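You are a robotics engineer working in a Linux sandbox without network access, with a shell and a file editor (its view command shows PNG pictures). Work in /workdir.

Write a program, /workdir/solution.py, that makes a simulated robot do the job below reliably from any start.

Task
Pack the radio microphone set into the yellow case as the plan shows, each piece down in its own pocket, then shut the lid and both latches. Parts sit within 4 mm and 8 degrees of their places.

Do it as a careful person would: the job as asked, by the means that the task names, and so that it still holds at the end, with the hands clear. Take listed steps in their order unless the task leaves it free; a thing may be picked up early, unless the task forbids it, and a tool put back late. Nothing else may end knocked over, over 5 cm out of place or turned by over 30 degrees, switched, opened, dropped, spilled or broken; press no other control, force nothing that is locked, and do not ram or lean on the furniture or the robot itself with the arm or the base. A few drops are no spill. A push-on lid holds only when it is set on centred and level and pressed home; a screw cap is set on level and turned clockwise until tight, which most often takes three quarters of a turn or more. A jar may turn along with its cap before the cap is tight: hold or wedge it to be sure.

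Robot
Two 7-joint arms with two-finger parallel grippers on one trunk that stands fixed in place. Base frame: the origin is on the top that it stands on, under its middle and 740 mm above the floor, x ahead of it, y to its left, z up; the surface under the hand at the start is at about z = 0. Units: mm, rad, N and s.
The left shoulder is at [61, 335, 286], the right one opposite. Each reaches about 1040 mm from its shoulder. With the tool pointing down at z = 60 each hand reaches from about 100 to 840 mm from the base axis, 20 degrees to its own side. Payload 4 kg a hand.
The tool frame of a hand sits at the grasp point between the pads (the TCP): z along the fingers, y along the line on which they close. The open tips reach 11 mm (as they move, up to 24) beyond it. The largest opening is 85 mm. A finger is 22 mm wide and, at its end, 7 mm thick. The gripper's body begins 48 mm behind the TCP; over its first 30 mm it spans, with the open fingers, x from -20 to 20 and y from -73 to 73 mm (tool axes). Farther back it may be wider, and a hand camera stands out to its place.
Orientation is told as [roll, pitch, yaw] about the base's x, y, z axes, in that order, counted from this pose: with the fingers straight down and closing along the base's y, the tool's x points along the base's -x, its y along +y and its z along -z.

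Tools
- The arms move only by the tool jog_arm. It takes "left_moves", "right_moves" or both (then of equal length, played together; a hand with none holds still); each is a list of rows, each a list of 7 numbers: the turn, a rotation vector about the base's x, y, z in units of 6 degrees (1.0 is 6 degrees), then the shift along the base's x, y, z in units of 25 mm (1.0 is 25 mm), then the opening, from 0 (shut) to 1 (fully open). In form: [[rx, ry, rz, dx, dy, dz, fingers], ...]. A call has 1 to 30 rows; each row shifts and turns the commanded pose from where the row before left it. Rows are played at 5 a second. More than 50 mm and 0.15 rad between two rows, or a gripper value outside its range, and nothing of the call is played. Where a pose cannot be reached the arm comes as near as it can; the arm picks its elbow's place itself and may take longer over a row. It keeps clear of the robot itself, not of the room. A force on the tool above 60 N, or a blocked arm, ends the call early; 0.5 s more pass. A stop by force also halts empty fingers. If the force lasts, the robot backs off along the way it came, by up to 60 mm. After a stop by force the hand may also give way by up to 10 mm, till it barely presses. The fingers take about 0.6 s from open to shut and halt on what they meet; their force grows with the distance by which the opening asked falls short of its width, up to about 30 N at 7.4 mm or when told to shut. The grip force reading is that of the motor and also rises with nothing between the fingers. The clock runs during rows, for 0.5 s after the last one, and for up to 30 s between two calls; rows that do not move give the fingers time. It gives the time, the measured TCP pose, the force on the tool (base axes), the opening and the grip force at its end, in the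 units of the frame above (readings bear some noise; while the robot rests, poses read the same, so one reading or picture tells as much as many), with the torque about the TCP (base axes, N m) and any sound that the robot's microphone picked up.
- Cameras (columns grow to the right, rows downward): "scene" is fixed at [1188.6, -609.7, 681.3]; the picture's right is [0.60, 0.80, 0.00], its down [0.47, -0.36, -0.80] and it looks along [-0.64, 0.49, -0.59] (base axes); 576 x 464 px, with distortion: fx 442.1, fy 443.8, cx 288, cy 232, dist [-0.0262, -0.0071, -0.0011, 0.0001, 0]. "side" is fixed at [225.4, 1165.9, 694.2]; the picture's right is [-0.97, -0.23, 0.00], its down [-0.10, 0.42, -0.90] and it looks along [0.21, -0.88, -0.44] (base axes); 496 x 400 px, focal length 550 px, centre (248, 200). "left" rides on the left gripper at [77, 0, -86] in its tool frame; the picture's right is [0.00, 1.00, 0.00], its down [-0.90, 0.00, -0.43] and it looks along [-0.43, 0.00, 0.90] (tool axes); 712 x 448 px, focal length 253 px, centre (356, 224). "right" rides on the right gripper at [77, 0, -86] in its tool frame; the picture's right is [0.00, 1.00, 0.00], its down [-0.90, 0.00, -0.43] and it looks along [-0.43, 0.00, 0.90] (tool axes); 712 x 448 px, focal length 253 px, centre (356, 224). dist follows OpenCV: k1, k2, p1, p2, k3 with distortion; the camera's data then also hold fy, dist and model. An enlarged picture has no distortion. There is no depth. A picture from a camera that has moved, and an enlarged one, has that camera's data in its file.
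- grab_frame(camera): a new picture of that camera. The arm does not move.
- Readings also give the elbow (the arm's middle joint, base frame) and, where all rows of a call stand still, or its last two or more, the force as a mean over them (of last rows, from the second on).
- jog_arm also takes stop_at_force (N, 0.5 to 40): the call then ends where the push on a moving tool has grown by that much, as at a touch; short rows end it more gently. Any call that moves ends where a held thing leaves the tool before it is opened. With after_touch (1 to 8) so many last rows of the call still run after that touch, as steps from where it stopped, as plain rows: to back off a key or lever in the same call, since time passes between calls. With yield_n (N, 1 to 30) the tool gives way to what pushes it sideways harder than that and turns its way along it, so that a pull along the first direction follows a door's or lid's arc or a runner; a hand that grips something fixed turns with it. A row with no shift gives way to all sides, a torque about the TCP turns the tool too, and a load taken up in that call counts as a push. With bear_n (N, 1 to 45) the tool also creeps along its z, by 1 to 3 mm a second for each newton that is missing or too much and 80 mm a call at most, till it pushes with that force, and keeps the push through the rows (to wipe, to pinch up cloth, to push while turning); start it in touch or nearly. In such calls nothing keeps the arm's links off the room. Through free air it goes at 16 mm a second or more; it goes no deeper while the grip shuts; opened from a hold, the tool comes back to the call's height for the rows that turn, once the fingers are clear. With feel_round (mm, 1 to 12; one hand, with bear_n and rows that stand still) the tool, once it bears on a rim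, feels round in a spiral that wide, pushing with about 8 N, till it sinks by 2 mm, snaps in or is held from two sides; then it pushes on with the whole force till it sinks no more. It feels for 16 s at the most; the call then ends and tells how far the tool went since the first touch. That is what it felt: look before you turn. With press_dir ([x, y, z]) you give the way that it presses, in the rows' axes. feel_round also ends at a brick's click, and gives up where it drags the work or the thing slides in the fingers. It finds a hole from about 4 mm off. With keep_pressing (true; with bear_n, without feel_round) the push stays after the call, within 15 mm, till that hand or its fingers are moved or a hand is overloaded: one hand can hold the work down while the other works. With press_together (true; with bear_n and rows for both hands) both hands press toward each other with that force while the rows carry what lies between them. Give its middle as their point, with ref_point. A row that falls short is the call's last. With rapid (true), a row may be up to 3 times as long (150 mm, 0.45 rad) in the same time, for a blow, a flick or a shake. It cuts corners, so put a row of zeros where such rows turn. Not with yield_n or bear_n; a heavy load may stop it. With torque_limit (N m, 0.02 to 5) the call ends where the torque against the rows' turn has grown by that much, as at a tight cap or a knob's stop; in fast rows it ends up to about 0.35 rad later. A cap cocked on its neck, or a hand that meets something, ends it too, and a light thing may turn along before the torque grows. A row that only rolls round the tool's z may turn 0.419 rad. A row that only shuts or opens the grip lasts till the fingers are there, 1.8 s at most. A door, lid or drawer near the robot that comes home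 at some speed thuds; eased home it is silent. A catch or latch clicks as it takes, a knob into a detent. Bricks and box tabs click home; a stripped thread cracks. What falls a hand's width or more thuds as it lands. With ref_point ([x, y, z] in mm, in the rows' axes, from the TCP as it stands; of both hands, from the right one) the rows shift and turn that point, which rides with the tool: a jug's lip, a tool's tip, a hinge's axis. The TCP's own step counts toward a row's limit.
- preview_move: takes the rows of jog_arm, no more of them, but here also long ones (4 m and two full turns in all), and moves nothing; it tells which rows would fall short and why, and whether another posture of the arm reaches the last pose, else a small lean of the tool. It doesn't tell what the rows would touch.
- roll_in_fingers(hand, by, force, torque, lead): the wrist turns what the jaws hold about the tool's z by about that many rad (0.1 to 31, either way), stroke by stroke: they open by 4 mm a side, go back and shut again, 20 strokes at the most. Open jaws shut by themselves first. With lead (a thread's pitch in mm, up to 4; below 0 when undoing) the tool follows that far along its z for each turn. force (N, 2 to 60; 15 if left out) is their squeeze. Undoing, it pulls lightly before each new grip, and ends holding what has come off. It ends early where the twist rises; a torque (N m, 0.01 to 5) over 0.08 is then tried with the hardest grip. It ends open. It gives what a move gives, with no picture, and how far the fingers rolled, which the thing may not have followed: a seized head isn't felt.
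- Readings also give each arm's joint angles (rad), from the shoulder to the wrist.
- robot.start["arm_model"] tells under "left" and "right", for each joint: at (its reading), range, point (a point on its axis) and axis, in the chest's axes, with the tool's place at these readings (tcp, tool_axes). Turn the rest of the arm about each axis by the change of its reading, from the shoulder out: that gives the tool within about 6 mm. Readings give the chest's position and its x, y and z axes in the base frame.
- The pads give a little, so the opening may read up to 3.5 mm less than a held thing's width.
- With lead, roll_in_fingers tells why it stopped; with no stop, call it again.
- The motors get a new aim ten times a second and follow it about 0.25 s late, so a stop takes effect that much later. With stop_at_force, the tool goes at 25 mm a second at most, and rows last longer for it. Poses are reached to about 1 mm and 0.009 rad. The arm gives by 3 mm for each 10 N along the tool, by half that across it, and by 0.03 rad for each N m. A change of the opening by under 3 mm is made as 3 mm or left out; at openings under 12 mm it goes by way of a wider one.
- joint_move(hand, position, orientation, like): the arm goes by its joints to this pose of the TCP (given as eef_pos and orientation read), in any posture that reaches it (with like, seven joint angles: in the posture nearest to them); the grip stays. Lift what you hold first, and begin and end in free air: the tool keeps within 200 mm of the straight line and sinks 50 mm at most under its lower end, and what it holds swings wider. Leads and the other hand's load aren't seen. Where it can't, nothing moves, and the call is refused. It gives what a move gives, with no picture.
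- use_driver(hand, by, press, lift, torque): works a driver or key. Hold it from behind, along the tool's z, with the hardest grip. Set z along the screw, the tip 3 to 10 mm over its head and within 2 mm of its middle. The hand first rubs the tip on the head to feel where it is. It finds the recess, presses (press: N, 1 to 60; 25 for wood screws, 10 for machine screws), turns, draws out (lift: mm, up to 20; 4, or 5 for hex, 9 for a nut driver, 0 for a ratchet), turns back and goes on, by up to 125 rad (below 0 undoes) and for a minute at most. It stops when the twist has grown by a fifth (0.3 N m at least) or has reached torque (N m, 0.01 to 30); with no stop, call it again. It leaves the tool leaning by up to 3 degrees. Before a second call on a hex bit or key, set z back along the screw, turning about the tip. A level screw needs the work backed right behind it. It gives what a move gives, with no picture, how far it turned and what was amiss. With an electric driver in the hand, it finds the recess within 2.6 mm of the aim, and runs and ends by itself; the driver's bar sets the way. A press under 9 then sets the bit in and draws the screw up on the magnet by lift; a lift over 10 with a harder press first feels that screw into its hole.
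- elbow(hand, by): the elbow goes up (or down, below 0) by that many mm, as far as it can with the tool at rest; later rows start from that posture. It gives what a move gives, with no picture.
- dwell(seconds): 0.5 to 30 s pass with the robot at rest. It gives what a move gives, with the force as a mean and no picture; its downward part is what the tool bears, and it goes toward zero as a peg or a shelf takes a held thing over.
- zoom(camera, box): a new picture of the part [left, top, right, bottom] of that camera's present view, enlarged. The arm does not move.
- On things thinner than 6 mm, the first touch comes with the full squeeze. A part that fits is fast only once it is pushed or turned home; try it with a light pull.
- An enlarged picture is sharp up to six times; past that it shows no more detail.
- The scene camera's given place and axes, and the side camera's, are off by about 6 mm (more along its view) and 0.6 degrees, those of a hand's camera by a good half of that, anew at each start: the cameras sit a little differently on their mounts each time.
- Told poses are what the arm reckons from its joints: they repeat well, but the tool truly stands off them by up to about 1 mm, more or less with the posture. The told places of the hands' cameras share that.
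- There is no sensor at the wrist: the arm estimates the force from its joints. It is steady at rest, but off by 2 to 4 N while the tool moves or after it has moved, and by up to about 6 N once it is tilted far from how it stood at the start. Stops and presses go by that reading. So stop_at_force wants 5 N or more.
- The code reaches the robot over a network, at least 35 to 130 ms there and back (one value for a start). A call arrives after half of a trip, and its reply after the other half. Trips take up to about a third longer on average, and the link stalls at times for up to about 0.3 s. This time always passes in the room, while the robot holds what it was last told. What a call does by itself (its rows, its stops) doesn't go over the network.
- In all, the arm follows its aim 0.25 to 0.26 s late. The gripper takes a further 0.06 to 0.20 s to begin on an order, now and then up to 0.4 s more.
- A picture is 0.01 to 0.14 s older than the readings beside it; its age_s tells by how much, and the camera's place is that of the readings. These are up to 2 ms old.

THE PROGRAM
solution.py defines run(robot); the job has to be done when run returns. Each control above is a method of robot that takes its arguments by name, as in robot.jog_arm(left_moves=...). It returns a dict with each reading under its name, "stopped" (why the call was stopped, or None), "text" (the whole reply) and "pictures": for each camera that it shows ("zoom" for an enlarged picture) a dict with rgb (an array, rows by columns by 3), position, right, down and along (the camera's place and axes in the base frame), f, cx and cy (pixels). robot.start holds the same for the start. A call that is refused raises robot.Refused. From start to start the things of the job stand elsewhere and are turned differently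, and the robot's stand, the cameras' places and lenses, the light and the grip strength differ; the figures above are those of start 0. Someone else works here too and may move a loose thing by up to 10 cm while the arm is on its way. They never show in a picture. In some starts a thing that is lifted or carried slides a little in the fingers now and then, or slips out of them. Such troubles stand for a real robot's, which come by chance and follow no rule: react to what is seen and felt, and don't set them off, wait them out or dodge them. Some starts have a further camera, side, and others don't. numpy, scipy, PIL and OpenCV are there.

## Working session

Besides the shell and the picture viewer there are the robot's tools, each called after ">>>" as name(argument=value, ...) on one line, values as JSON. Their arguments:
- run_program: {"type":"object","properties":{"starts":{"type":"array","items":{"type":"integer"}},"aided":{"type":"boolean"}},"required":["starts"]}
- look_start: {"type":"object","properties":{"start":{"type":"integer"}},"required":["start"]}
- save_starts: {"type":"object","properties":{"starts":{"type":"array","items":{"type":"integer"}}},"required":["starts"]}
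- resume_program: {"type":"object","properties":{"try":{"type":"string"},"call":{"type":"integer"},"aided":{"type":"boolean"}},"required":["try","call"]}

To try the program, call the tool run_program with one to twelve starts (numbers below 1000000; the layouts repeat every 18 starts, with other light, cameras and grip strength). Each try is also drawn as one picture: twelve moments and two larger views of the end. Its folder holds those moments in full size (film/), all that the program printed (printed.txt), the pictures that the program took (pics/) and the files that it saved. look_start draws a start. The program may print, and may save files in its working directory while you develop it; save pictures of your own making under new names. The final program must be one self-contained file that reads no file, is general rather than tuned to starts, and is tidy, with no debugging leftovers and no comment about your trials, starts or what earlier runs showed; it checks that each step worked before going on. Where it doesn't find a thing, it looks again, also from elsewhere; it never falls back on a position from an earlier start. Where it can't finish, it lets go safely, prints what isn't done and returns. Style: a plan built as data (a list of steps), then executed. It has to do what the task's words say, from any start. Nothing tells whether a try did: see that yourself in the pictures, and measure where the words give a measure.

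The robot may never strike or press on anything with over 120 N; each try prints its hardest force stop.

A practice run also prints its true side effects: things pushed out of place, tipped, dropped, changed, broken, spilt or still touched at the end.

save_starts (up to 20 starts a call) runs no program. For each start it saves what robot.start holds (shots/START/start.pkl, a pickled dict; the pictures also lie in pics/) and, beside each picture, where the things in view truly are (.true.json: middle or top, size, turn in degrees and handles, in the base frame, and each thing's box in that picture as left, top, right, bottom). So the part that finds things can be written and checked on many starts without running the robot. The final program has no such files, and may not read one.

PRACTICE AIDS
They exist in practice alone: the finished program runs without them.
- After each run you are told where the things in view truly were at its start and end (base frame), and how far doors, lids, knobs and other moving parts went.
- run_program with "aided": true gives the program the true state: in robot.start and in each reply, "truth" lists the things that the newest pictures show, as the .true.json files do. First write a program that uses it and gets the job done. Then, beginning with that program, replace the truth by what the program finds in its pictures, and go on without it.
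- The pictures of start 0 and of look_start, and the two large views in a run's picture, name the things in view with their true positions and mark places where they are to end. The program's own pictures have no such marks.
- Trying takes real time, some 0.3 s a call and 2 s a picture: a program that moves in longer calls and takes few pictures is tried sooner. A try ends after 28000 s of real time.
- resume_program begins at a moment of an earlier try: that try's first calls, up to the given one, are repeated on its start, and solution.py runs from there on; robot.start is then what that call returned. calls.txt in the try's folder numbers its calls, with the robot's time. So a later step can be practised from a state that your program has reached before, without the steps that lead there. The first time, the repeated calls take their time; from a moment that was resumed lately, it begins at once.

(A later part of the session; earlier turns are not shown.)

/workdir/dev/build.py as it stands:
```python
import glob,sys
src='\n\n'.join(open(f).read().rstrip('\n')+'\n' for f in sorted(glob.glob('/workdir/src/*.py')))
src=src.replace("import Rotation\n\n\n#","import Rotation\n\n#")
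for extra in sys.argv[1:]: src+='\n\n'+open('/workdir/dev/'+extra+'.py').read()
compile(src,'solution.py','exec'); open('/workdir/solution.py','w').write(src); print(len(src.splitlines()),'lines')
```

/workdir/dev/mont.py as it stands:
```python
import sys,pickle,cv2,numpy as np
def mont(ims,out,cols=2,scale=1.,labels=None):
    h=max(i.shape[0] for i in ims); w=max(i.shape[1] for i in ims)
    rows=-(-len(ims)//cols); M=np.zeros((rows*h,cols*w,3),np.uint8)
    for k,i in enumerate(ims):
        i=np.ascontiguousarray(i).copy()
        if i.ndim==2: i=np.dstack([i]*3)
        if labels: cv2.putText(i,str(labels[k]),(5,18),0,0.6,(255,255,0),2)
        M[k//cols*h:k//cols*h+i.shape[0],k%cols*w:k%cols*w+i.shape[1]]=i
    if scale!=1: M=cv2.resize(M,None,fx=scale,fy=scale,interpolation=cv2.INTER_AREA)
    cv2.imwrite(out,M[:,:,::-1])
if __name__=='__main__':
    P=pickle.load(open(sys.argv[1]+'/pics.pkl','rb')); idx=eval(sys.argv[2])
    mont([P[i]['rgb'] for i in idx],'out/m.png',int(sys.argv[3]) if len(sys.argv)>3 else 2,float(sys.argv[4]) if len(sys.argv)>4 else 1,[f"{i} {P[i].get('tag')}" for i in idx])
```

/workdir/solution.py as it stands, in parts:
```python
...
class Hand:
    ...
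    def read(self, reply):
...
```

```bash
cd /workdir; python dev/build.py; cp solution.py out/solution_v2.py; rm -rf out/src_v2; cp -r src out/src_v2; python - <<'E'
import ast,re,collections
s=open('/workdir/solution.py').read(); t=ast.parse(s)
words=collections.Counter(re.findall(r'[A-Za-z_]\w*',s))
names=set()
for n in ast.walk(t):
    if isinstance(n,(ast.FunctionDef,ast.ClassDef)): names.add(n.name)
for n in t.body:
    if isinstance(n,ast.Assign):
        for x in ast.walk(n.targets[0]):
            if isinstance(x,ast.Name): names.add(x.id)
    if isinstance(n,(ast.Import,ast.ImportFrom)): names|={a.asname or a.name for a in n.names}
print('unused',[n for n in names if words[n]<2 and not n.startswith('__')])
print('longest',max(map(len,s.splitlines())), 'open(' in s, 'truth' in s)
E
ls runs/029_start112; head -12 solution.py
```

```text
2478 lines
unused []
longest 153 False False
calls.txt
film
film.png
log.txt
moves.txt
pics
pics.pkl
printed.txt
solution.py
start.pkl
"""Packs the radio microphone set into the yellow case, then shuts the lid and both latches."""

import itertools
from collections import Counter, namedtuple

import cv2
import numpy as np
from PIL import Image, ImageDraw, ImageFont
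from scipy.spatial.transform import Rotation

# ---------------------------------------------------------------- geometry
```

>>> run_program(starts=[120,121,122,123,124,125,126,127,128,129,130,131])

```text
start 120: the program ran to its end; ended at 1023 s after 664 calls; force stops 0; side effects: none; picture: runs/030_start120/film.png
truly, at the start (base frame, mm): yellow case middle [444.0, -121.0, 31.0], turned 134.0 degrees; radio receiver middle [582.0, -346.0, 32.0], turned 36.0 degrees; mains adapter middle [159.0, -90.0, 28.0], turned 75.0 degrees; lapel tin middle [209.0, 186.0, 26.0], turned 121.0 degrees; red belt pack middle [200.0, 10.0, 33.0], turned -88.0 degrees; blue belt pack middle [661.0, -402.0, 33.0], turned -59.0 degrees; spare cell middle [779.0, -394.0, 29.0], turned -69.0 degrees; spare cell middle [448.0, 118.0, 29.0], turned 107.0 degrees; windshield middle [642.0, -217.0, 30.0], turned 26.0 degrees; windshield middle [246.0, 77.0, 30.0], turned 12.0 degrees; red vocal microphone middle [794.0, -238.0, 19.0], turned -52.0 degrees; blue vocal microphone middle [324.0, 232.0, 19.0], turned 129.0 degrees; yellow case lid middle [313.0, -248.0, 183.0], turned to 100.0 degrees (shut 0.0, open 100.0); yellow case right latch middle [495.0, 69.0, 23.0], turned to 70.0 degrees (shut 0.0, open 70.0); yellow case left latch middle [634.0, -74.0, 23.0], turned to 70.0 degrees (shut 0.0, open 70.0); packing plan middle [513.0, -610.0, 133.0], turned 125.0 degrees
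truly, at the end (base frame, mm): yellow case middle [444.0, -121.0, 31.0], turned 134.0 degrees; radio receiver middle [442.0, -227.0, 58.0], turned 134.0 degrees; mains adapter middle [356.0, -140.0, 54.0], turned 135.0 degrees; lapel tin middle [304.0, -88.0, 52.0], turned 135.0 degrees; red belt pack middle [505.0, -215.0, 59.0], turned 134.0 degrees; blue belt pack middle [451.0, -160.0, 59.0], turned 134.0 degrees; spare cell middle [398.0, -106.0, 55.0], turned 135.0 degrees; spare cell middle [352.0, -59.0, 55.0], turned 134.0 degrees; windshield middle [585.0, -146.0, 56.0], turned -109.0 degrees; windshield middle [383.0, -15.0, 56.0], turned 146.0 degrees; red vocal microphone middle [493.0, -128.0, 54.0], turned -46.0 degrees; blue vocal microphone middle [474.0, -33.0, 54.0], turned 134.0 degrees; packing plan middle [513.0, -610.0, 133.0], turned 125.0 degrees
truly, parts that move: yellow case lid turns from 0 (shut) to 100 (open) degrees: 100 at the start, -0 to 100 on the way, -0 at the end; yellow case right latch turns from 0 (shut) to 70 (open) degrees: 70 at the start, -0 to 70 on the way, 0 at the end; yellow case left latch turns from 0 (shut) to 70 (open) degrees: 70 at the start, -0 to 70 on the way, 0 at the end
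The set is packed, and the lid and both latches are shut.

start 121: the program ran to its end; ended at 1148 s after 714 calls; force stops 0; side effects: none; picture: runs/030_start121/film.png
truly, at the start (base frame, mm): yellow case middle [415.0, -100.0, 31.0], turned 135.0 degrees; radio receiver middle [637.0, -330.0, 32.0], turned -131.0 degrees; mains adapter middle [143.0, 279.0, 28.0], turned -116.0 degrees; lapel tin middle [141.0, 48.0, 26.0], turned -72.0 degrees; red belt pack middle [233.0, 50.0, 33.0], turned -44.0 degrees; blue belt pack middle [753.0, -410.0, 33.0], turned -170.0 degrees; spare cell middle [496.0, -314.0, 29.0], turned 161.0 degrees; spare cell middle [189.0, -41.0, 29.0], turned -131.0 degrees; windshield middle [559.0, 3.0, 30.0], turned -12.0 degrees; windshield middle [82.0, 129.0, 30.0], turned -133.0 degrees; red vocal microphone middle [741.0, -209.0, 19.0], turned -61.0 degrees; blue vocal microphone middle [281.0, 182.0, 19.0], turned 124.0 degrees; yellow case lid middle [285.0, -228.0, 183.0], turned to 100.0 degrees (shut 0.0, open 100.0); packing plan middle [418.0, -498.0, 133.0], turned 127.0 degrees; yellow case right latch middle [465.0, 90.0, 23.0], turned to 70.0 degrees (shut 0.0, open 70.0); yellow case left latch middle [606.0, -52.0, 23.0], turned to 70.0 degrees (shut 0.0, open 70.0)
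truly, at the end (base frame, mm): yellow case middle [415.0, -100.0, 31.0], turned 135.0 degrees; radio receiver middle [413.0, -208.0, 58.0], turned 135.0 degrees; mains adapter middle [329.0, -120.0, 54.0], turned 135.0 degrees; lapel tin middle [277.0, -69.0, 52.0], turned 134.0 degrees; red belt pack middle [478.0, -194.0, 59.0], turned 135.0 degrees; blue belt pack middle [422.0, -139.0, 59.0], turned 135.0 degrees; spare cell middle [370.0, -85.0, 55.0], turned 135.0 degrees; spare cell middle [322.0, -39.0, 55.0], turned 135.0 degrees; windshield middle [354.0, 6.0, 56.0], turned 126.0 degrees; windshield middle [557.0, -126.0, 56.0], turned -5.0 degrees; red vocal microphone middle [466.0, -108.0, 54.0], turned -45.0 degrees; blue vocal microphone middle [447.0, -13.0, 54.0], turned 135.0 degrees; packing plan middle [418.0, -498.0, 133.0], turned 127.0 degrees
truly, parts that move: yellow case lid turns from 0 (shut) to 100 (open) degrees: 100 at the start, -0 to 100 on the way, -0 at the end; yellow case right latch turns from 0 (shut) to 70 (open) degrees: 70 at the start, 0 to 70 on the way, 0 at the end; yellow case left latch turns from 0 (shut) to 70 (open) degrees: 70 at the start, 0 to 70 on the way, 0 at the end
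fill the adapter pocket: the right hand was stopped (stopped in row 6 (right hand): the held thing left the tool; the commanded pose is now the measured one)
free the right hand: the mains adapter has slipped out of the fingers
The set is packed, and the lid and both latches are shut.

start 122: the program ran to its end; ended at 1800 s after 1024 calls; force stops 0; side effects: none; picture: runs/030_start122/film.png
truly, at the start (base frame, mm): yellow case middle [444.0, -124.0, 31.0], turned 139.0 degrees; radio receiver middle [830.0, -438.0, 32.0], turned 60.0 degrees; mains adapter middle [221.0, 27.0, 28.0], turned 20.0 degrees; lapel tin middle [113.0, 93.0, 26.0], turned 152.0 degrees; red belt pack middle [319.0, 94.0, 33.0], turned -100.0 degrees; blue belt pack middle [613.0, -306.0, 33.0], turned 37.0 degrees; spare cell middle [555.0, -453.0, 29.0], turned 74.0 degrees; windshield middle [785.0, -367.0, 30.0], turned 106.0 degrees; windshield middle [211.0, 133.0, 30.0], turned 179.0 degrees; red vocal microphone middle [785.0, -241.0, 19.0], turned -46.0 degrees; blue vocal microphone middle [340.0, 225.0, 19.0], turned 132.0 degrees; yellow case lid middle [326.0, -263.0, 183.0], turned to 100.0 degrees (shut 0.0, open 100.0); packing plan middle [458.0, -648.0, 133.0], turned 134.0 degrees; yellow case right latch middle [478.0, 70.0, 23.0], turned to 70.0 degrees (shut 0.0, open 70.0); yellow case left latch middle [630.0, -60.0, 23.0], turned to 70.0 degrees (shut 0.0, open 70.0)
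truly, at the end (base frame, mm): yellow case middle [445.0, -124.0, 31.0], turned 139.0 degrees; radio receiver middle [452.0, -231.0, 58.0], turned 140.0 degrees; mains adapter middle [360.0, -151.0, 54.0], turned 140.0 degrees; lapel tin middle [304.0, -103.0, 52.0], turned 139.0 degrees; red belt pack middle [514.0, -213.0, 59.0], turned 139.0 degrees; blue belt pack middle [456.0, -163.0, 59.0], turned 139.0 degrees; spare cell middle [348.0, -72.0, 55.0], turned 140.0 degrees; spare cell middle [397.0, -114.0, 55.0], turned 139.0 degrees; windshield middle [589.0, -136.0, 56.0], turned -26.0 degrees; windshield middle [374.0, -25.0, 56.0], turned 52.0 degrees; red vocal microphone middle [495.0, -127.0, 54.0], turned -40.0 degrees; blue vocal microphone middle [468.0, -34.0, 54.0], turned 139.0 degrees; packing plan middle [458.0, -648.0, 133.0], turned 134.0 degrees
truly, parts that move: yellow case lid turns from 0 (shut) to 100 (open) degrees: 100 at the start, -0 to 100 on the way, -0 at the end; yellow case right latch turns from 0 (shut) to 70 (open) degrees: 70 at the start, -0 to 70 on the way, 0 at the end; yellow case left latch turns from 0 (shut) to 70 (open) degrees: 70 at the start, 0 to 70 on the way, 0 at the end
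fill the receiver pocket: the receiver does not sit in the receiver pocket
fill the receiver pocket: the case is not where it was
fill the receiver pocket: the receiver does not sit in the receiver pocket
fill the receiver pocket: the fingers missed the receiver
fill the receiver pocket: the fingers missed the receiver
The set is packed, and the lid and both latches are shut.

start 123: the program ran to its end; ended at 1085 s after 669 calls; force stops 0; side effects: none; picture: runs/030_start123/film.png
truly, at the start (base frame, mm): yellow case middle [400.0, -98.0, 31.0], turned 135.0 degrees; radio receiver middle [506.0, -346.0, 32.0], turned -81.0 degrees; mains adapter middle [176.0, 40.0, 28.0], turned -4.0 degrees; lapel tin middle [41.0, 195.0, 26.0], turned -4.0 degrees; red belt pack middle [250.0, 80.0, 33.0], turned -177.0 degrees; blue belt pack middle [616.0, -468.0, 33.0], turned -61.0 degrees; spare cell middle [720.0, -172.0, 29.0], turned -130.0 degrees; spare cell middle [111.0, 89.0, 29.0], turned 3.0 degrees; windshield middle [632.0, -93.0, 30.0], turned 63.0 degrees; windshield middle [419.0, 145.0, 30.0], turned -55.0 degrees; red vocal microphone middle [669.0, -318.0, 19.0], turned -45.0 degrees; blue vocal microphone middle [248.0, 215.0, 19.0], turned 138.0 degrees; yellow case lid middle [271.0, -226.0, 183.0], turned to 100.0 degrees (shut 0.0, open 100.0); yellow case right latch middle [450.0, 92.0, 23.0], turned to 70.0 degrees (shut 0.0, open 70.0); yellow case left latch middle [591.0, -49.0, 23.0], turned to 70.0 degrees (shut 0.0, open 70.0)
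truly, at the end (base frame, mm): yellow case middle [400.0, -98.0, 31.0], turned 135.0 degrees; radio receiver middle [399.0, -204.0, 58.0], turned 135.0 degrees; mains adapter middle [313.0, -118.0, 54.0], turned 135.0 degrees; lapel tin middle [261.0, -66.0, 52.0], turned 134.0 degrees; red belt pack middle [464.0, -192.0, 59.0], turned 135.0 degrees; blue belt pack middle [409.0, -137.0, 59.0], turned 135.0 degrees; spare cell middle [355.0, -83.0, 55.0], turned 135.0 degrees; spare cell middle [308.0, -37.0, 55.0], turned 135.0 degrees; windshield middle [543.0, -121.0, 56.0], turned -70.0 degrees; windshield middle [339.0, 7.0, 56.0], turned 76.0 degrees; red vocal microphone middle [450.0, -105.0, 54.0], turned -45.0 degrees; blue vocal microphone middle [431.0, -10.0, 54.0], turned 135.0 degrees; packing plan middle [438.0, -599.0, 133.0], turned 138.0 degrees
truly, parts that move: yellow case lid turns from 0 (shut) to 100 (open) degrees: 100 at the start, -0 to 100 on the way, -0 at the end; yellow case right latch turns from 0 (shut) to 70 (open) degrees: 70 at the start, 0 to 70 on the way, 0 at the end; yellow case left latch turns from 0 (shut) to 70 (open) degrees: 70 at the start, -0 to 70 on the way, 0 at the end
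fill the tin pocket if that is easy: the fingers touched something at the lapel tin
The set is packed, and the lid and both latches are shut.

start 124: the program ran to its end; ended at 1087 s after 658 calls; force stops 0; side effects: none; picture: runs/030_start124/film.png
truly, at the start (base frame, mm): yellow case middle [427.0, -138.0, 31.0], turned 137.0 degrees; radio receiver middle [565.0, -380.0, 32.0], turned 156.0 degrees; mains adapter middle [143.0, 74.0, 28.0], turned -126.0 degrees; lapel tin middle [55.0, 217.0, 26.0], turned -110.0 degrees; red belt pack middle [215.0, 168.0, 33.0], turned 72.0 degrees; blue belt pack middle [684.0, -520.0, 33.0], turned -104.0 degrees; spare cell middle [698.0, -359.0, 29.0], turned -156.0 degrees; spare cell middle [428.0, 159.0, 29.0], turned 36.0 degrees; windshield middle [551.0, 20.0, 30.0], turned 148.0 degrees; windshield middle [147.0, -112.0, 30.0], turned -106.0 degrees; red vocal microphone middle [791.0, -272.0, 19.0], turned -42.0 degrees; blue vocal microphone middle [297.0, 249.0, 19.0], turned 140.0 degrees; yellow case lid middle [302.0, -271.0, 183.0], turned to 100.0 degrees (shut 0.0, open 100.0); yellow case right latch middle [470.0, 54.0, 23.0], turned to 70.0 degrees (shut 0.0, open 70.0); yellow case left latch middle [616.0, -83.0, 23.0], turned to 70.0 degrees (shut 0.0, open 70.0); packing plan middle [424.0, -553.0, 133.0], turned 124.0 degrees
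truly, at the end (base frame, mm): yellow case middle [427.0, -138.0, 31.0], turned 137.0 degrees; radio receiver middle [430.0, -247.0, 58.0], turned 137.0 degrees; mains adapter middle [341.0, -161.0, 54.0], turned 137.0 degrees; lapel tin middle [288.0, -112.0, 52.0], turned 137.0 degrees; red belt pack middle [493.0, -230.0, 59.0], turned 137.0 degrees; blue belt pack middle [437.0, -178.0, 59.0], turned 137.0 degrees; spare cell middle [381.0, -125.0, 55.0], turned 137.0 degrees; spare cell middle [332.0, -81.0, 55.0], turned 137.0 degrees; windshield middle [362.0, -34.0, 56.0], turned 13.0 degrees; windshield middle [570.0, -157.0, 56.0], turned -62.0 degrees; red vocal microphone middle [477.0, -144.0, 54.0], turned -43.0 degrees; blue vocal microphone middle [455.0, -48.0, 54.0], turned 137.0 degrees; packing plan middle [424.0, -553.0, 133.0], turned 124.0 degrees
truly, parts that move: yellow case lid turns from 0 (shut) to 100 (open) degrees: 100 at the start, -0 to 100 on the way, -0 at the end; yellow case right latch turns from 0 (shut) to 70 (open) degrees: 70 at the start, -0 to 70 on the way, 0 at the end; yellow case left latch turns from 0 (shut) to 70 (open) degrees: 70 at the start, -0 to 70 on the way, 0 at the end
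fill the inner belt pack pocket if that is easy: the right hand was stopped (stopped in row 5 (right hand): the held thing left the tool; the commanded pose is now the measured one)
free the right hand: the blue belt pack has slipped out of the fingers
The set is packed, and the lid and both latches are shut.

start 125: the program ran to its end; ended at 2839 s after 1517 calls; force stops 0; side effects: none; picture: runs/030_start125/film.png
truly, at the start (base frame, mm): yellow case middle [431.0, -134.0, 31.0], turned 135.0 degrees; radio receiver middle [694.0, -344.0, 32.0], turned -115.0 degrees; mains adapter middle [273.0, 103.0, 28.0], turned 76.0 degrees; lapel tin middle [148.0, 156.0, 26.0], turned -30.0 degrees; red belt pack middle [431.0, 120.0, 33.0], turned 29.0 degrees; blue belt pack middle [725.0, -500.0, 33.0], turned -23.0 degrees; spare cell middle [619.0, -497.0, 29.0], turned -1.0 degrees; spare cell middle [211.0, 301.0, 29.0], turned -23.0 degrees; windshield middle [444.0, -395.0, 30.0], turned -19.0 degrees; windshield middle [189.0, 51.0, 30.0], turned 10.0 degrees; red vocal microphone middle [780.0, -223.0, 19.0], turned -41.0 degrees; blue vocal microphone middle [323.0, 211.0, 19.0], turned 135.0 degrees; yellow case lid middle [302.0, -263.0, 183.0], turned to 100.0 degrees (shut 0.0, open 100.0); packing plan middle [493.0, -661.0, 133.0], turned 135.0 degrees; yellow case right latch middle [480.0, 56.0, 23.0], turned to 70.0 degrees (shut 0.0, open 70.0); yellow case left latch middle [622.0, -85.0, 23.0], turned to 70.0 degrees (shut 0.0, open 70.0)
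truly, at the end (base frame, mm): yellow case middle [431.0, -134.0, 31.0], turned 135.0 degrees; radio receiver middle [431.0, -240.0, 58.0], turned 135.0 degrees; mains adapter middle [346.0, -155.0, 54.0], turned 135.0 degrees; lapel tin middle [293.0, -103.0, 52.0], turned 135.0 degrees; red belt pack middle [495.0, -229.0, 59.0], turned 135.0 degrees; blue belt pack middle [441.0, -175.0, 59.0], turned 135.0 degrees; spare cell middle [385.0, -119.0, 55.0], turned 135.0 degrees; spare cell middle [338.0, -73.0, 55.0], turned 135.0 degrees; windshield middle [572.0, -158.0, 56.0], turned -50.0 degrees; windshield middle [369.0, -31.0, 56.0], turned -120.0 degrees; red vocal microphone middle [482.0, -143.0, 54.0], turned -45.0 degrees; blue vocal microphone middle [461.0, -46.0, 54.0], turned 135.0 degrees; packing plan middle [493.0, -661.0, 133.0], turned 135.0 degrees
truly, parts that move: yellow case lid turns from 0 (shut) to 100 (open) degrees: 100 at the start, -0 to 100 on the way, -0 at the end; yellow case right latch turns from 0 (shut) to 70 (open) degrees: 70 at the start, 0 to 70 on the way, 0 at the end; yellow case left latch turns from 0 (shut) to 70 (open) degrees: 70 at the start, -0 to 70 on the way, 0 at the end
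fill the left windshield pocket if that is easy: not where it was: windshield
fill the inner cell pocket if that is easy: the right hand was stopped (stopped in row 13 (right hand): the held thing left the tool; the commanded pose is now the measured one)
free the right hand: the spare cell has slipped out of the fingers
fill the inner cell pocket if that is easy: the left hand was stopped (stopped in row 11 (left hand): the held thing left the tool; the commanded pose is now the measured one)
free the left hand: the spare cell has slipped out of the fingers
fill the inner cell pocket if that is easy: the right hand was stopped (stopped in row 5 (right hand): the held thing left the tool; the commanded pose is now the measured one)
free the right hand: the spare cell has slipped out of the fingers
park a hand: the right hand has no clear way
park a hand: the right hand has no clear way
fill the inner cell pocket if that is easy: the left hand was stopped (stopped in row 6 (left hand): the held thing left the tool; the commanded pose is now the measured one)
free the left hand: the spare cell has slipped out of the fingers
fill the outer belt pack pocket if that is easy: the left hand was stopped (stopped in row 6 (left hand): the held thing left the tool; the commanded pose is now the measured one)
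free the left hand: the red belt pack has slipped out of the fingers
The set is packed, and the lid and both latches are shut.

start 126: the program ran to its end; ended at 1224 s after 715 calls; force stops 0; side effects: none; picture: runs/030_start126/film.png
truly, at the start (base frame, mm): yellow case middle [400.0, -103.0, 31.0], turned 127.0 degrees; radio receiver middle [580.0, -452.0, 32.0], turned 132.0 degrees; mains adapter middle [127.0, 70.0, 28.0], turned 66.0 degrees; lapel tin middle [161.0, -148.0, 26.0], turned 93.0 degrees; red belt pack middle [420.0, 153.0, 33.0], turned 131.0 degrees; blue belt pack middle [654.0, -235.0, 33.0], turned 28.0 degrees; spare cell middle [858.0, -301.0, 29.0], turned 42.0 degrees; spare cell middle [286.0, 151.0, 29.0], turned 6.0 degrees; windshield middle [531.0, -335.0, 30.0], turned -28.0 degrees; windshield middle [234.0, 108.0, 30.0], turned 117.0 degrees; red vocal microphone middle [748.0, -190.0, 19.0], turned -42.0 degrees; blue vocal microphone middle [309.0, 256.0, 19.0], turned 135.0 degrees; packing plan middle [452.0, -555.0, 133.0], turned 135.0 degrees; yellow case lid middle [254.0, -213.0, 183.0], turned to 100.0 degrees (shut 0.0, open 100.0); yellow case right latch middle [476.0, 78.0, 23.0], turned to 70.0 degrees (shut 0.0, open 70.0); yellow case left latch middle [595.0, -82.0, 23.0], turned to 70.0 degrees (shut 0.0, open 70.0)
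truly, at the end (base frame, mm): yellow case middle [400.0, -103.0, 31.0], turned 127.0 degrees; radio receiver middle [383.0, -209.0, 58.0], turned 127.0 degrees; mains adapter middle [312.0, -113.0, 54.0], turned 127.0 degrees; lapel tin middle [265.0, -52.0, 52.0], turned 128.0 degrees; red belt pack middle [449.0, -205.0, 59.0], turned 126.0 degrees; blue belt pack middle [402.0, -142.0, 59.0], turned 127.0 degrees; spare cell middle [357.0, -81.0, 55.0], turned 127.0 degrees; spare cell middle [317.0, -30.0, 55.0], turned 126.0 degrees; windshield middle [538.0, -149.0, 56.0], turned 98.0 degrees; windshield middle [354.0, 9.0, 56.0], turned -119.0 degrees; red vocal microphone middle [448.0, -119.0, 54.0], turned -54.0 degrees; blue vocal microphone middle [443.0, -21.0, 54.0], turned 126.0 degrees; packing plan middle [452.0, -555.0, 133.0], turned 135.0 degrees
truly, parts that move: yellow case lid turns from 0 (shut) to 100 (open) degrees: 100 at the start, -0 to 100 on the way, -0 at the end; yellow case right latch turns from 0 (shut) to 70 (open) degrees: 70 at the start, 0 to 70 on the way, 0 at the end; yellow case left latch turns from 0 (shut) to 70 (open) degrees: 70 at the start, 0 to 70 on the way, 0 at the end
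The set is packed, and the lid and both latches are shut.

start 127: the program ran to its end; ended at 1136 s after 684 calls; force stops 0; side effects: none; picture: runs/030_start127/film.png
truly, at the start (base frame, mm): yellow case middle [459.0, -144.0, 31.0], turned 132.0 degrees; radio receiver middle [541.0, -444.0, 32.0], turned -43.0 degrees; mains adapter middle [240.0, 15.0, 28.0], turned -59.0 degrees; lapel tin middle [175.0, 194.0, 26.0], turned 147.0 degrees; red belt pack middle [302.0, 86.0, 33.0], turned 1.0 degrees; blue belt pack middle [629.0, -288.0, 33.0], turned -89.0 degrees; spare cell middle [700.0, -467.0, 29.0], turned 150.0 degrees; spare cell middle [200.0, 117.0, 29.0], turned -102.0 degrees; windshield middle [730.0, -377.0, 30.0], turned -80.0 degrees; windshield middle [72.0, 93.0, 30.0], turned 131.0 degrees; red vocal microphone middle [808.0, -257.0, 19.0], turned -40.0 degrees; blue vocal microphone middle [353.0, 205.0, 19.0], turned 136.0 degrees; yellow case lid middle [324.0, -267.0, 183.0], turned to 100.0 degrees (shut 0.0, open 100.0); packing plan middle [433.0, -571.0, 133.0], turned 137.0 degrees; yellow case right latch middle [516.0, 44.0, 23.0], turned to 70.0 degrees (shut 0.0, open 70.0); yellow case left latch middle [651.0, -104.0, 23.0], turned to 70.0 degrees (shut 0.0, open 70.0)
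truly, at the end (base frame, mm): yellow case middle [459.0, -144.0, 31.0], turned 132.0 degrees; radio receiver middle [452.0, -250.0, 58.0], turned 133.0 degrees; mains adapter middle [371.0, -161.0, 54.0], turned 132.0 degrees; lapel tin middle [321.0, -107.0, 52.0], turned 133.0 degrees; red belt pack middle [518.0, -241.0, 59.0], turned 132.0 degrees; blue belt pack middle [467.0, -185.0, 59.0], turned 133.0 degrees; spare cell middle [414.0, -128.0, 55.0], turned 132.0 degrees; spare cell middle [369.0, -79.0, 55.0], turned 132.0 degrees; windshield middle [601.0, -175.0, 56.0], turned 53.0 degrees; windshield middle [401.0, -38.0, 56.0], turned -86.0 degrees; red vocal microphone middle [508.0, -154.0, 54.0], turned -48.0 degrees; blue vocal microphone middle [493.0, -58.0, 54.0], turned 133.0 degrees; packing plan middle [433.0, -571.0, 133.0], turned 137.0 degrees
truly, parts that move: yellow case lid turns from 0 (shut) to 100 (open) degrees: 100 at the start, -0 to 100 on the way, -0 at the end; yellow case right latch turns from 0 (shut) to 70 (open) degrees: 70 at the start, 0 to 70 on the way, 0 at the end; yellow case left latch turns from 0 (shut) to 70 (open) degrees: 70 at the start, 0 to 70 on the way, 0 at the end
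fill the tin pocket if that is easy: the fingers missed the lapel tin
The set is packed, and the lid and both latches are shut.

start 128: the program ran to its end; ended at 951 s after 614 calls; force stops 0; side effects: none; picture: runs/030_start128/film.png
truly, at the start (base frame, mm): yellow case middle [426.0, -107.0, 31.0], turned 134.0 degrees; radio receiver middle [579.0, -425.0, 32.0], turned 70.0 degrees; mains adapter middle [246.0, 64.0, 28.0], turned -48.0 degrees; lapel tin middle [-3.0, 176.0, 26.0], turned 136.0 degrees; red belt pack middle [93.0, 108.0, 33.0], turned 156.0 degrees; blue belt pack middle [643.0, -301.0, 33.0], turned 134.0 degrees; spare cell middle [515.0, -378.0, 29.0], turned 59.0 degrees; spare cell middle [316.0, 128.0, 29.0], turned -124.0 degrees; windshield middle [656.0, -221.0, 30.0], turned 107.0 degrees; windshield middle [150.0, 212.0, 30.0], turned 81.0 degrees; red vocal microphone middle [742.0, -204.0, 19.0], turned -47.0 degrees; blue vocal microphone middle [314.0, 251.0, 19.0], turned 132.0 degrees; yellow case lid middle [295.0, -235.0, 183.0], turned to 100.0 degrees (shut 0.0, open 100.0); yellow case right latch middle [477.0, 82.0, 23.0], turned to 70.0 degrees (shut 0.0, open 70.0); yellow case left latch middle [617.0, -61.0, 23.0], turned to 70.0 degrees (shut 0.0, open 70.0); packing plan middle [423.0, -542.0, 133.0], turned 135.0 degrees
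truly, at the end (base frame, mm): yellow case middle [426.0, -107.0, 31.0], turned 134.0 degrees; radio receiver middle [424.0, -214.0, 58.0], turned 134.0 degrees; mains adapter middle [339.0, -127.0, 54.0], turned 134.0 degrees; lapel tin middle [287.0, -74.0, 52.0], turned 134.0 degrees; red belt pack middle [489.0, -202.0, 59.0], turned 134.0 degrees; blue belt pack middle [434.0, -147.0, 59.0], turned 135.0 degrees; spare cell middle [381.0, -92.0, 55.0], turned 134.0 degrees; spare cell middle [334.0, -45.0, 55.0], turned 134.0 degrees; windshield middle [569.0, -132.0, 56.0], turned -116.0 degrees; windshield middle [365.0, -1.0, 56.0], turned -148.0 degrees; red vocal microphone middle [475.0, -116.0, 54.0], turned -46.0 degrees; blue vocal microphone middle [457.0, -20.0, 54.0], turned 134.0 degrees; packing plan middle [423.0, -542.0, 133.0], turned 135.0 degrees
truly, parts that move: yellow case lid turns from 0 (shut) to 100 (open) degrees: 100 at the start, -0 to 100 on the way, -0 at the end; yellow case right latch turns from 0 (shut) to 70 (open) degrees: 70 at the start, 0 to 70 on the way, 0 at the end; yellow case left latch turns from 0 (shut) to 70 (open) degrees: 70 at the start, 0 to 70 on the way, 0 at the end
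The set is packed, and the lid and both latches are shut.

start 129: the program ran to its end; ended at 1036 s after 683 calls; force stops 0; side effects: none; picture: runs/030_start129/film.png
truly, at the start (base frame, mm): yellow case middle [396.0, -99.0, 31.0], turned 135.0 degrees; radio receiver middle [759.0, -381.0, 32.0], turned -180.0 degrees; mains adapter middle [136.0, -113.0, 28.0], turned 99.0 degrees; lapel tin middle [249.0, 125.0, 26.0], turned 95.0 degrees; red belt pack middle [187.0, 76.0, 33.0], turned -73.0 degrees; blue belt pack middle [585.0, -221.0, 33.0], turned 81.0 degrees; spare cell middle [525.0, -293.0, 29.0], turned 94.0 degrees; spare cell middle [152.0, 263.0, 29.0], turned -71.0 degrees; windshield middle [686.0, -263.0, 30.0], turned 28.0 degrees; windshield middle [127.0, 127.0, 30.0], turned 5.0 degrees; red vocal microphone middle [760.0, -207.0, 19.0], turned -44.0 degrees; blue vocal microphone middle [318.0, 241.0, 19.0], turned 129.0 degrees; yellow case lid middle [267.0, -228.0, 183.0], turned to 100.0 degrees (shut 0.0, open 100.0); yellow case right latch middle [445.0, 91.0, 23.0], turned to 70.0 degrees (shut 0.0, open 70.0); yellow case left latch middle [586.0, -50.0, 23.0], turned to 70.0 degrees (shut 0.0, open 70.0); packing plan middle [442.0, -516.0, 133.0], turned 134.0 degrees
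truly, at the end (base frame, mm): yellow case middle [396.0, -99.0, 31.0], turned 135.0 degrees; radio receiver middle [397.0, -205.0, 58.0], turned 135.0 degrees; mains adapter middle [310.0, -120.0, 54.0], turned 135.0 degrees; lapel tin middle [256.0, -68.0, 52.0], turned 135.0 degrees; red belt pack middle [459.0, -194.0, 59.0], turned 135.0 degrees; blue belt pack middle [404.0, -138.0, 59.0], turned 135.0 degrees; spare cell middle [303.0, -38.0, 55.0], turned 135.0 degrees; spare cell middle [351.0, -85.0, 55.0], turned 135.0 degrees; windshield middle [539.0, -122.0, 56.0], turned -103.0 degrees; windshield middle [333.0, 5.0, 56.0], turned 134.0 degrees; red vocal microphone middle [446.0, -107.0, 54.0], turned -45.0 degrees; blue vocal microphone middle [426.0, -10.0, 54.0], turned 135.0 degrees; packing plan middle [442.0, -516.0, 133.0], turned 134.0 degrees
truly, parts that move: yellow case lid turns from 0 (shut) to 100 (open) degrees: 100 at the start, -0 to 100 on the way, -0 at the end; yellow case right latch turns from 0 (shut) to 70 (open) degrees: 70 at the start, 0 to 70 on the way, 0 at the end; yellow case left latch turns from 0 (shut) to 70 (open) degrees: 70 at the start, 0 to 70 on the way, 0 at the end
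The set is packed, and the lid and both latches are shut.

start 130: the program ran to its end; ended at 1035 s after 692 calls; force stops 0; side effects: none; picture: runs/030_start130/film.png
truly, at the start (base frame, mm): yellow case middle [391.0, -94.0, 31.0], turned 134.0 degrees; radio receiver middle [643.0, -338.0, 32.0], turned 126.0 degrees; mains adapter middle [-40.0, 157.0, 28.0], turned -146.0 degrees; lapel tin middle [146.0, -9.0, 26.0], turned 7.0 degrees; red belt pack middle [234.0, 83.0, 33.0], turned 49.0 degrees; blue belt pack middle [736.0, -270.0, 33.0], turned 108.0 degrees; spare cell middle [636.0, -83.0, 29.0], turned -63.0 degrees; spare cell middle [100.0, 135.0, 29.0], turned 142.0 degrees; windshield middle [503.0, -358.0, 30.0], turned 1.0 degrees; windshield middle [176.0, 164.0, 30.0], turned -52.0 degrees; red vocal microphone middle [761.0, -183.0, 19.0], turned -45.0 degrees; blue vocal microphone middle [323.0, 233.0, 19.0], turned 132.0 degrees; yellow case lid middle [260.0, -221.0, 183.0], turned to 100.0 degrees (shut 0.0, open 100.0); yellow case right latch middle [442.0, 96.0, 23.0], turned to 70.0 degrees (shut 0.0, open 70.0); yellow case left latch middle [582.0, -47.0, 23.0], turned to 70.0 degrees (shut 0.0, open 70.0); packing plan middle [442.0, -584.0, 133.0], turned 137.0 degrees
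truly, at the end (base frame, mm): yellow case middle [391.0, -93.0, 31.0], turned 134.0 degrees; radio receiver middle [388.0, -200.0, 58.0], turned 134.0 degrees; mains adapter middle [304.0, -112.0, 54.0], turned 134.0 degrees; lapel tin middle [253.0, -62.0, 52.0], turned 136.0 degrees; red belt pack middle [453.0, -190.0, 59.0], turned 134.0 degrees; blue belt pack middle [398.0, -134.0, 59.0], turned 134.0 degrees; spare cell middle [347.0, -79.0, 55.0], turned 134.0 degrees; spare cell middle [300.0, -31.0, 55.0], turned 134.0 degrees; windshield middle [533.0, -119.0, 56.0], turned 128.0 degrees; windshield middle [330.0, 13.0, 56.0], turned -180.0 degrees; red vocal microphone middle [441.0, -101.0, 54.0], turned -46.0 degrees; blue vocal microphone middle [422.0, -6.0, 54.0], turned 134.0 degrees; packing plan middle [442.0, -584.0, 133.0], turned 137.0 degrees
truly, parts that move: yellow case lid turns from 0 (shut) to 100 (open) degrees: 100 at the start, -0 to 100 on the way, -0 at the end; yellow case right latch turns from 0 (shut) to 70 (open) degrees: 70 at the start, -0 to 70 on the way, 0 at the end; yellow case left latch turns from 0 (shut) to 70 (open) degrees: 70 at the start, 0 to 70 on the way, 0 at the end
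fill the inner cell pocket if that is easy: the right hand was stopped (stopped in row 6 (right hand): the held thing left the tool; the commanded pose is now the measured one)
free the right hand: the spare cell has slipped out of the fingers
fill the inner cell pocket if that is easy: the left hand was stopped (stopped in row 6 (left hand): the held thing left the tool; the commanded pose is now the measured one)
free the left hand: the spare cell has slipped out of the fingers
The set is packed, and the lid and both latches are shut.

start 131: the program ran to its end; ended at 989 s after 637 calls; force stops 0; side effects: none; picture: runs/030_start131/film.png
truly, at the start (base frame, mm): yellow case middle [431.0, -134.0, 31.0], turned 135.0 degrees; radio receiver middle [582.0, -405.0, 32.0], turned 77.0 degrees; mains adapter middle [186.0, -42.0, 28.0], turned -126.0 degrees; lapel tin middle [108.0, 47.0, 26.0], turned 3.0 degrees; red belt pack middle [229.0, 24.0, 33.0], turned 126.0 degrees; blue belt pack middle [800.0, -347.0, 33.0], turned 26.0 degrees; spare cell middle [645.0, -246.0, 29.0], turned 64.0 degrees; spare cell middle [438.0, 117.0, 29.0], turned -118.0 degrees; windshield middle [564.0, -28.0, 30.0], turned 125.0 degrees; windshield middle [231.0, 205.0, 30.0], turned -134.0 degrees; red vocal microphone middle [793.0, -235.0, 19.0], turned -47.0 degrees; blue vocal microphone middle [330.0, 211.0, 19.0], turned 137.0 degrees; yellow case lid middle [302.0, -263.0, 183.0], turned to 100.0 degrees (shut 0.0, open 100.0); yellow case right latch middle [480.0, 56.0, 23.0], turned to 70.0 degrees (shut 0.0, open 70.0); yellow case left latch middle [622.0, -85.0, 23.0], turned to 70.0 degrees (shut 0.0, open 70.0); packing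 plan middle [460.0, -635.0, 133.0], turned 138.0 degrees
truly, at the end (base frame, mm): yellow case middle [431.0, -134.0, 31.0], turned 135.0 degrees; radio receiver middle [430.0, -241.0, 58.0], turned 135.0 degrees; mains adapter middle [345.0, -155.0, 54.0], turned 135.0 degrees; lapel tin middle [293.0, -104.0, 52.0], turned 135.0 degrees; red belt pack middle [495.0, -228.0, 59.0], turned 135.0 degrees; blue belt pack middle [441.0, -175.0, 59.0], turned 135.0 degrees; spare cell middle [385.0, -120.0, 55.0], turned 135.0 degrees; spare cell middle [338.0, -73.0, 55.0], turned 136.0 degrees; windshield middle [371.0, -30.0, 56.0], turned -102.0 degrees; windshield middle [575.0, -159.0, 56.0], turned 97.0 degrees; red vocal microphone middle [481.0, -142.0, 54.0], turned -45.0 degrees; blue vocal microphone middle [462.0, -46.0, 54.0], turned 135.0 degrees; packing plan middle [460.0, -635.0, 133.0], turned 138.0 degrees
truly, parts that move: yellow case lid turns from 0 (shut) to 100 (open) degrees: 100 at the start, -0 to 100 on the way, -0 at the end; yellow case right latch turns from 0 (shut) to 70 (open) degrees: 70 at the start, 0 to 70 on the way, 0 at the end; yellow case left latch turns from 0 (shut) to 70 (open) degrees: 70 at the start, 0 to 70 on the way, 0 at the end
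The set is packed, and the lid and both latches are shut.
```

```bash
cd /workdir/dev; cmp ../solution.py ../out/solution_v2.py && echo same; cat > endcheck.py <<'E'
import numpy as np,sys
# order: case, receiver, adapter, tin, red pack, blue pack, cell, cell, wind, wind, red mic, blue mic ; x y z yaw
P=[[(-75.2,76,58,0)],[(46.1,76,54,0)],[(120.3,76,52,0)],[(-112.2,22,59,0)],[(-34.1,22,59,0)],*[[(108.3,22,55,0),(42.1,22,55,0)]]*2,*[[(118.2,-30.2,56,None),(-118.2,-84.2,56,None)]]*2,[(-41.1,-30.2,54,180)],[(41.1,-84.2,54,0)]]
for line in sys.stdin:
    if not line.strip(): continue
    n,*r=line.split('|'); r=[np.array(x.split(),float) for x in r]; c=r[0]; a=np.radians(c[3]); R=np.array([[np.cos(a),np.sin(a)],[-np.sin(a),np.cos(a)]]); d=[];y=[]
    assert len(r)==12
    for v,o in zip(r[1:],P):
        q=np.r_[R@(v[:2]-c[:2]),v[2]]; p=min(o,key=lambda p:np.linalg.norm(q-p[:3])); d.append(np.linalg.norm(q-p[:3])); y.append(0 if p[3] is None else abs((v[3]-c[3]-p[3]+180)%360-180))
    print(n,'worst mm %.1f'%max(d),'worst deg',max(y))
E
python endcheck.py <<'E'
120|444 -121 31 134|442 -227 58 134|356 -140 54 135|304 -88 52 135|505 -215 59 134|451 -160 59 134|398 -106 55 135|352 -59 55 134|585 -146 56 0|383 -15 56 0|493 -128 54 -46|474 -33 54 134
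121|415 -100 31 135|413 -208 58 135|329 -120 54 135|277 -69 52 134|478 -194 59 135|422 -139 59 135|370 -85 55 135|322 -39 55 135|354 6 56 0|557 -126 56 0|466 -108 54 -45|447 -13 54 135
122|445 -124 31 139|452 -231 58 140|360 -151 54 140|304 -103 52 139|514 -213 59 139|456 -163 59 139|348 -72 55 140|397 -114 55 139|589 -136 56 0|374 -25 56 0|495 -127 54 -40|468 -34 54 139
123|400 -98 31 135|399 -204 58 135|313 -118 54 135|261 -66 52 134|464 -192 59 135|409 -137 59 135|355 -83 55 135|308 -37 55 135|543 -121 56 0|339 7 56 0|450 -105 54 -45|431 -10 54 135
124|427 -138 31 137|430 -247 58 137|341 -161 54 137|288 -112 52 137|493 -230 59 137|437 -178 59 137|381 -125 55 137|332 -81 55 137|362 -34 56 0|570 -157 56 0|477 -144 54 -43|455 -48 54 137
125|431 -134 31 135|431 -240 58 135|346 -155 54 135|293 -103 52 135|495 -229 59 135|441 -175 59 135|385 -119 55 135|338 -73 55 135|572 -158 56 0|369 -31 56 0|482 -143 54 -45|461 -46 54 135
126|400 -103 31 127|383 -209 58 127|312 -113 54 127|265 -52 52 128|449 -205 59 126|402 -142 59 127|357 -81 55 127|317 -30 55 126|538 -149 56 0|354 9 56 0|448 -119 54 -54|443 -21 54 126
127|459 -144 31 132|452 -250 58 133|371 -161 54 132|321 -107 52 133|518 -241 59 132|467 -185 59 133|414 -128 55 132|369 -79 55 132|601 -175 56 0|401 -38 56 0|508 -154 54 -48|493 -58 54 133
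128|426 -107 31 134|424 -214 58 134|339 -127 54 134|287 -74 52 134|489 -202 59 134|434 -147 59 135|381 -92 55 134|334 -45 55 134|569 -132 56 0|365 -1 56 0|475 -116 54 -46|457 -20 54 134
129|396 -99 31 135|397 -205 58 135|310 -120 54 135|256 -68 52 135|459 -194 59 135|404 -138 59 135|303 -38 55 135|351 -85 55 135|539 -122 56 0|333 5 56 0|446 -107 54 -45|426 -10 54 135
130|391 -93 31 134|388 -200 58 134|304 -112 54 134|253 -62 52 136|453 -190 59 134|398 -134 59 134|347 -79 55 134|300 -31 55 134|533 -119 56 0|330 13 56 0|441 -101 54 -46|422 -6 54 134
131|431 -134 31 135|430 -241 58 135|345 -155 54 135|293 -104 52 135|495 -228 59 135|441 -175 59 135|385 -120 55 135|338 -73 55 136|371 -30 56 0|575 -159 56 0|481 -142 54 -45|462 -46 54 135
E
ls ../runs/030_start122/pics | wc -l; ls ../runs/030_start122/pics | tail -130 | grep png | tr '\n' ' '
```

```text
same
120 worst mm 2.3 worst deg 1.0
121 worst mm 2.3 worst deg 1.0
122 worst mm 2.6 worst deg 1.0
123 worst mm 1.3 worst deg 1.0
124 worst mm 2.1 worst deg 0.0
125 worst mm 2.1 worst deg 0.0
126 worst mm 2.3 worst deg 1.0
127 worst mm 2.5 worst deg 1.0
128 worst mm 1.6 worst deg 1.0
129 worst mm 1.8 worst deg 0.0
130 worst mm 2.8 worst deg 2.0
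131 worst mm 2.4 worst deg 1.0
296
475_right.png 476_zoom.png 481_right.png 495_right.png 501_right.png 505_right.png 512_right.png 529_right.png 533_zoom.png 537_zoom.png 543_zoom.png 547_right.png 561_right.png 572_right.png 573_zoom.png 578_right.png 591_right.png 597_right.png 601_right.png 602_right.png 608_right.png 628_right.png 629_zoom.png 633_right.png 647_right.png 653_right.png 657_right.png 663_right.png 674_right.png 675_zoom.png 680_right.png 684_right.png 689_zoom.png 694_right.png 715_right.png 716_zoom.png 721_zoom.png 725_right.png 731_zoom.png 735_right.png 758_left.png 762_left.png 766_left.png 770_zoom.png 779_right.png 791_right.png 803_right.png 804_zoom.png 810_right.png 823_right.png 829_right.png 838_right.png 848_left.png 860_left.png 873_left.png 874_zoom.png 878_left.png 890_left.png 896_left.png 905_left.png 915_right.png 934_right.png 940_right.png 945_zoom.png 964_zoom.png 
```

View /workdir/runs/030_start122/film.png

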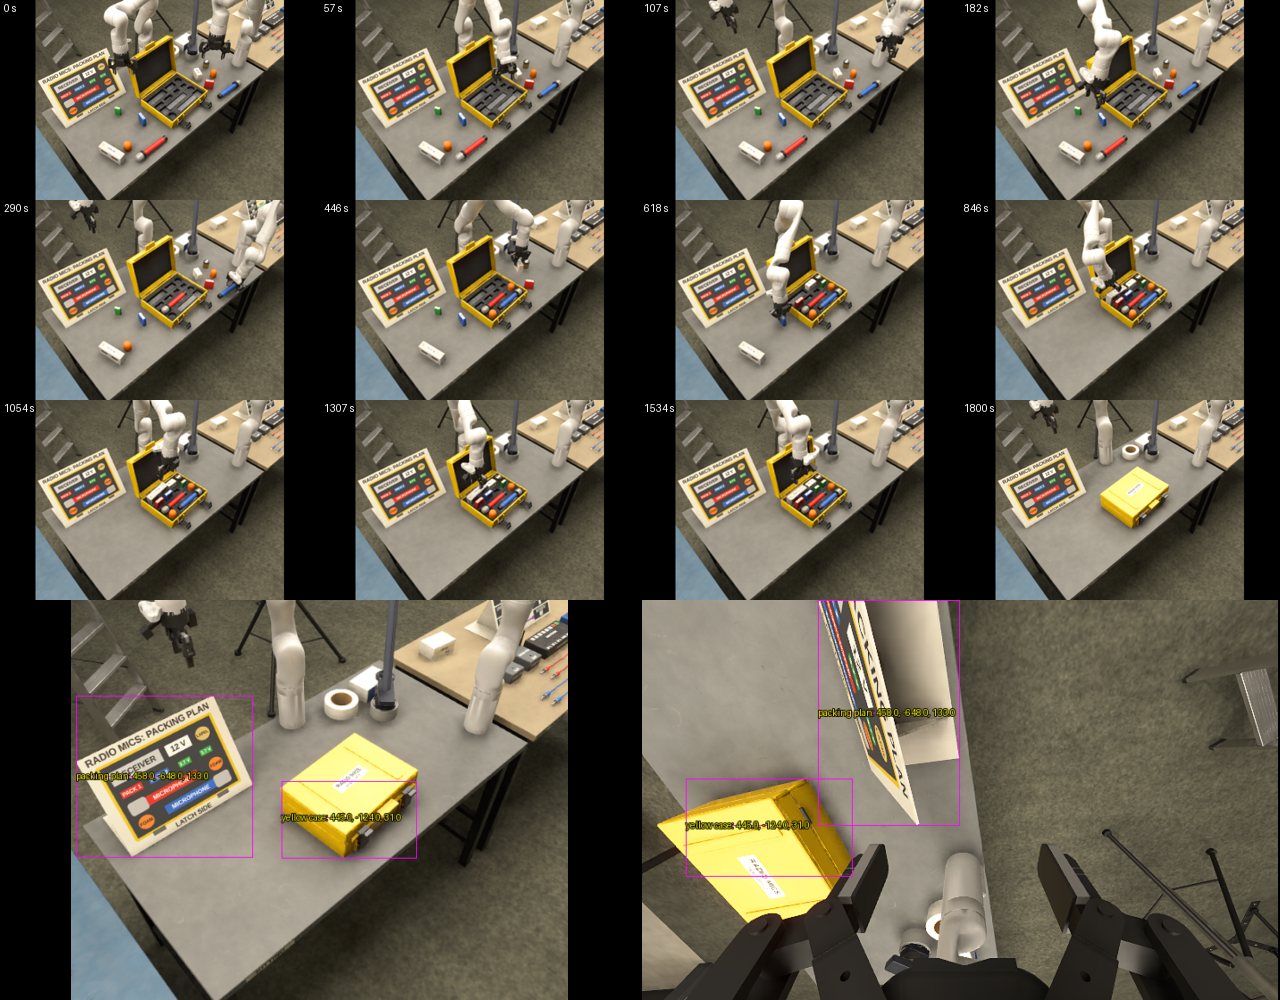

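```bash
cd /workdir/dev; python - <<'E'
import cv2
from mont import mont
N='495_right 501_right 505_right 512_right 533_zoom 537_zoom 543_zoom 591_right 597_right 601_right 602_right 608_right'.split()
mont([cv2.imread(f'/workdir/runs/030_start122/pics/{n}.png')[...,::-1].copy() for n in N],'/workdir/out/m.png',3,.8,N)
E
```

```text
(no output)
```

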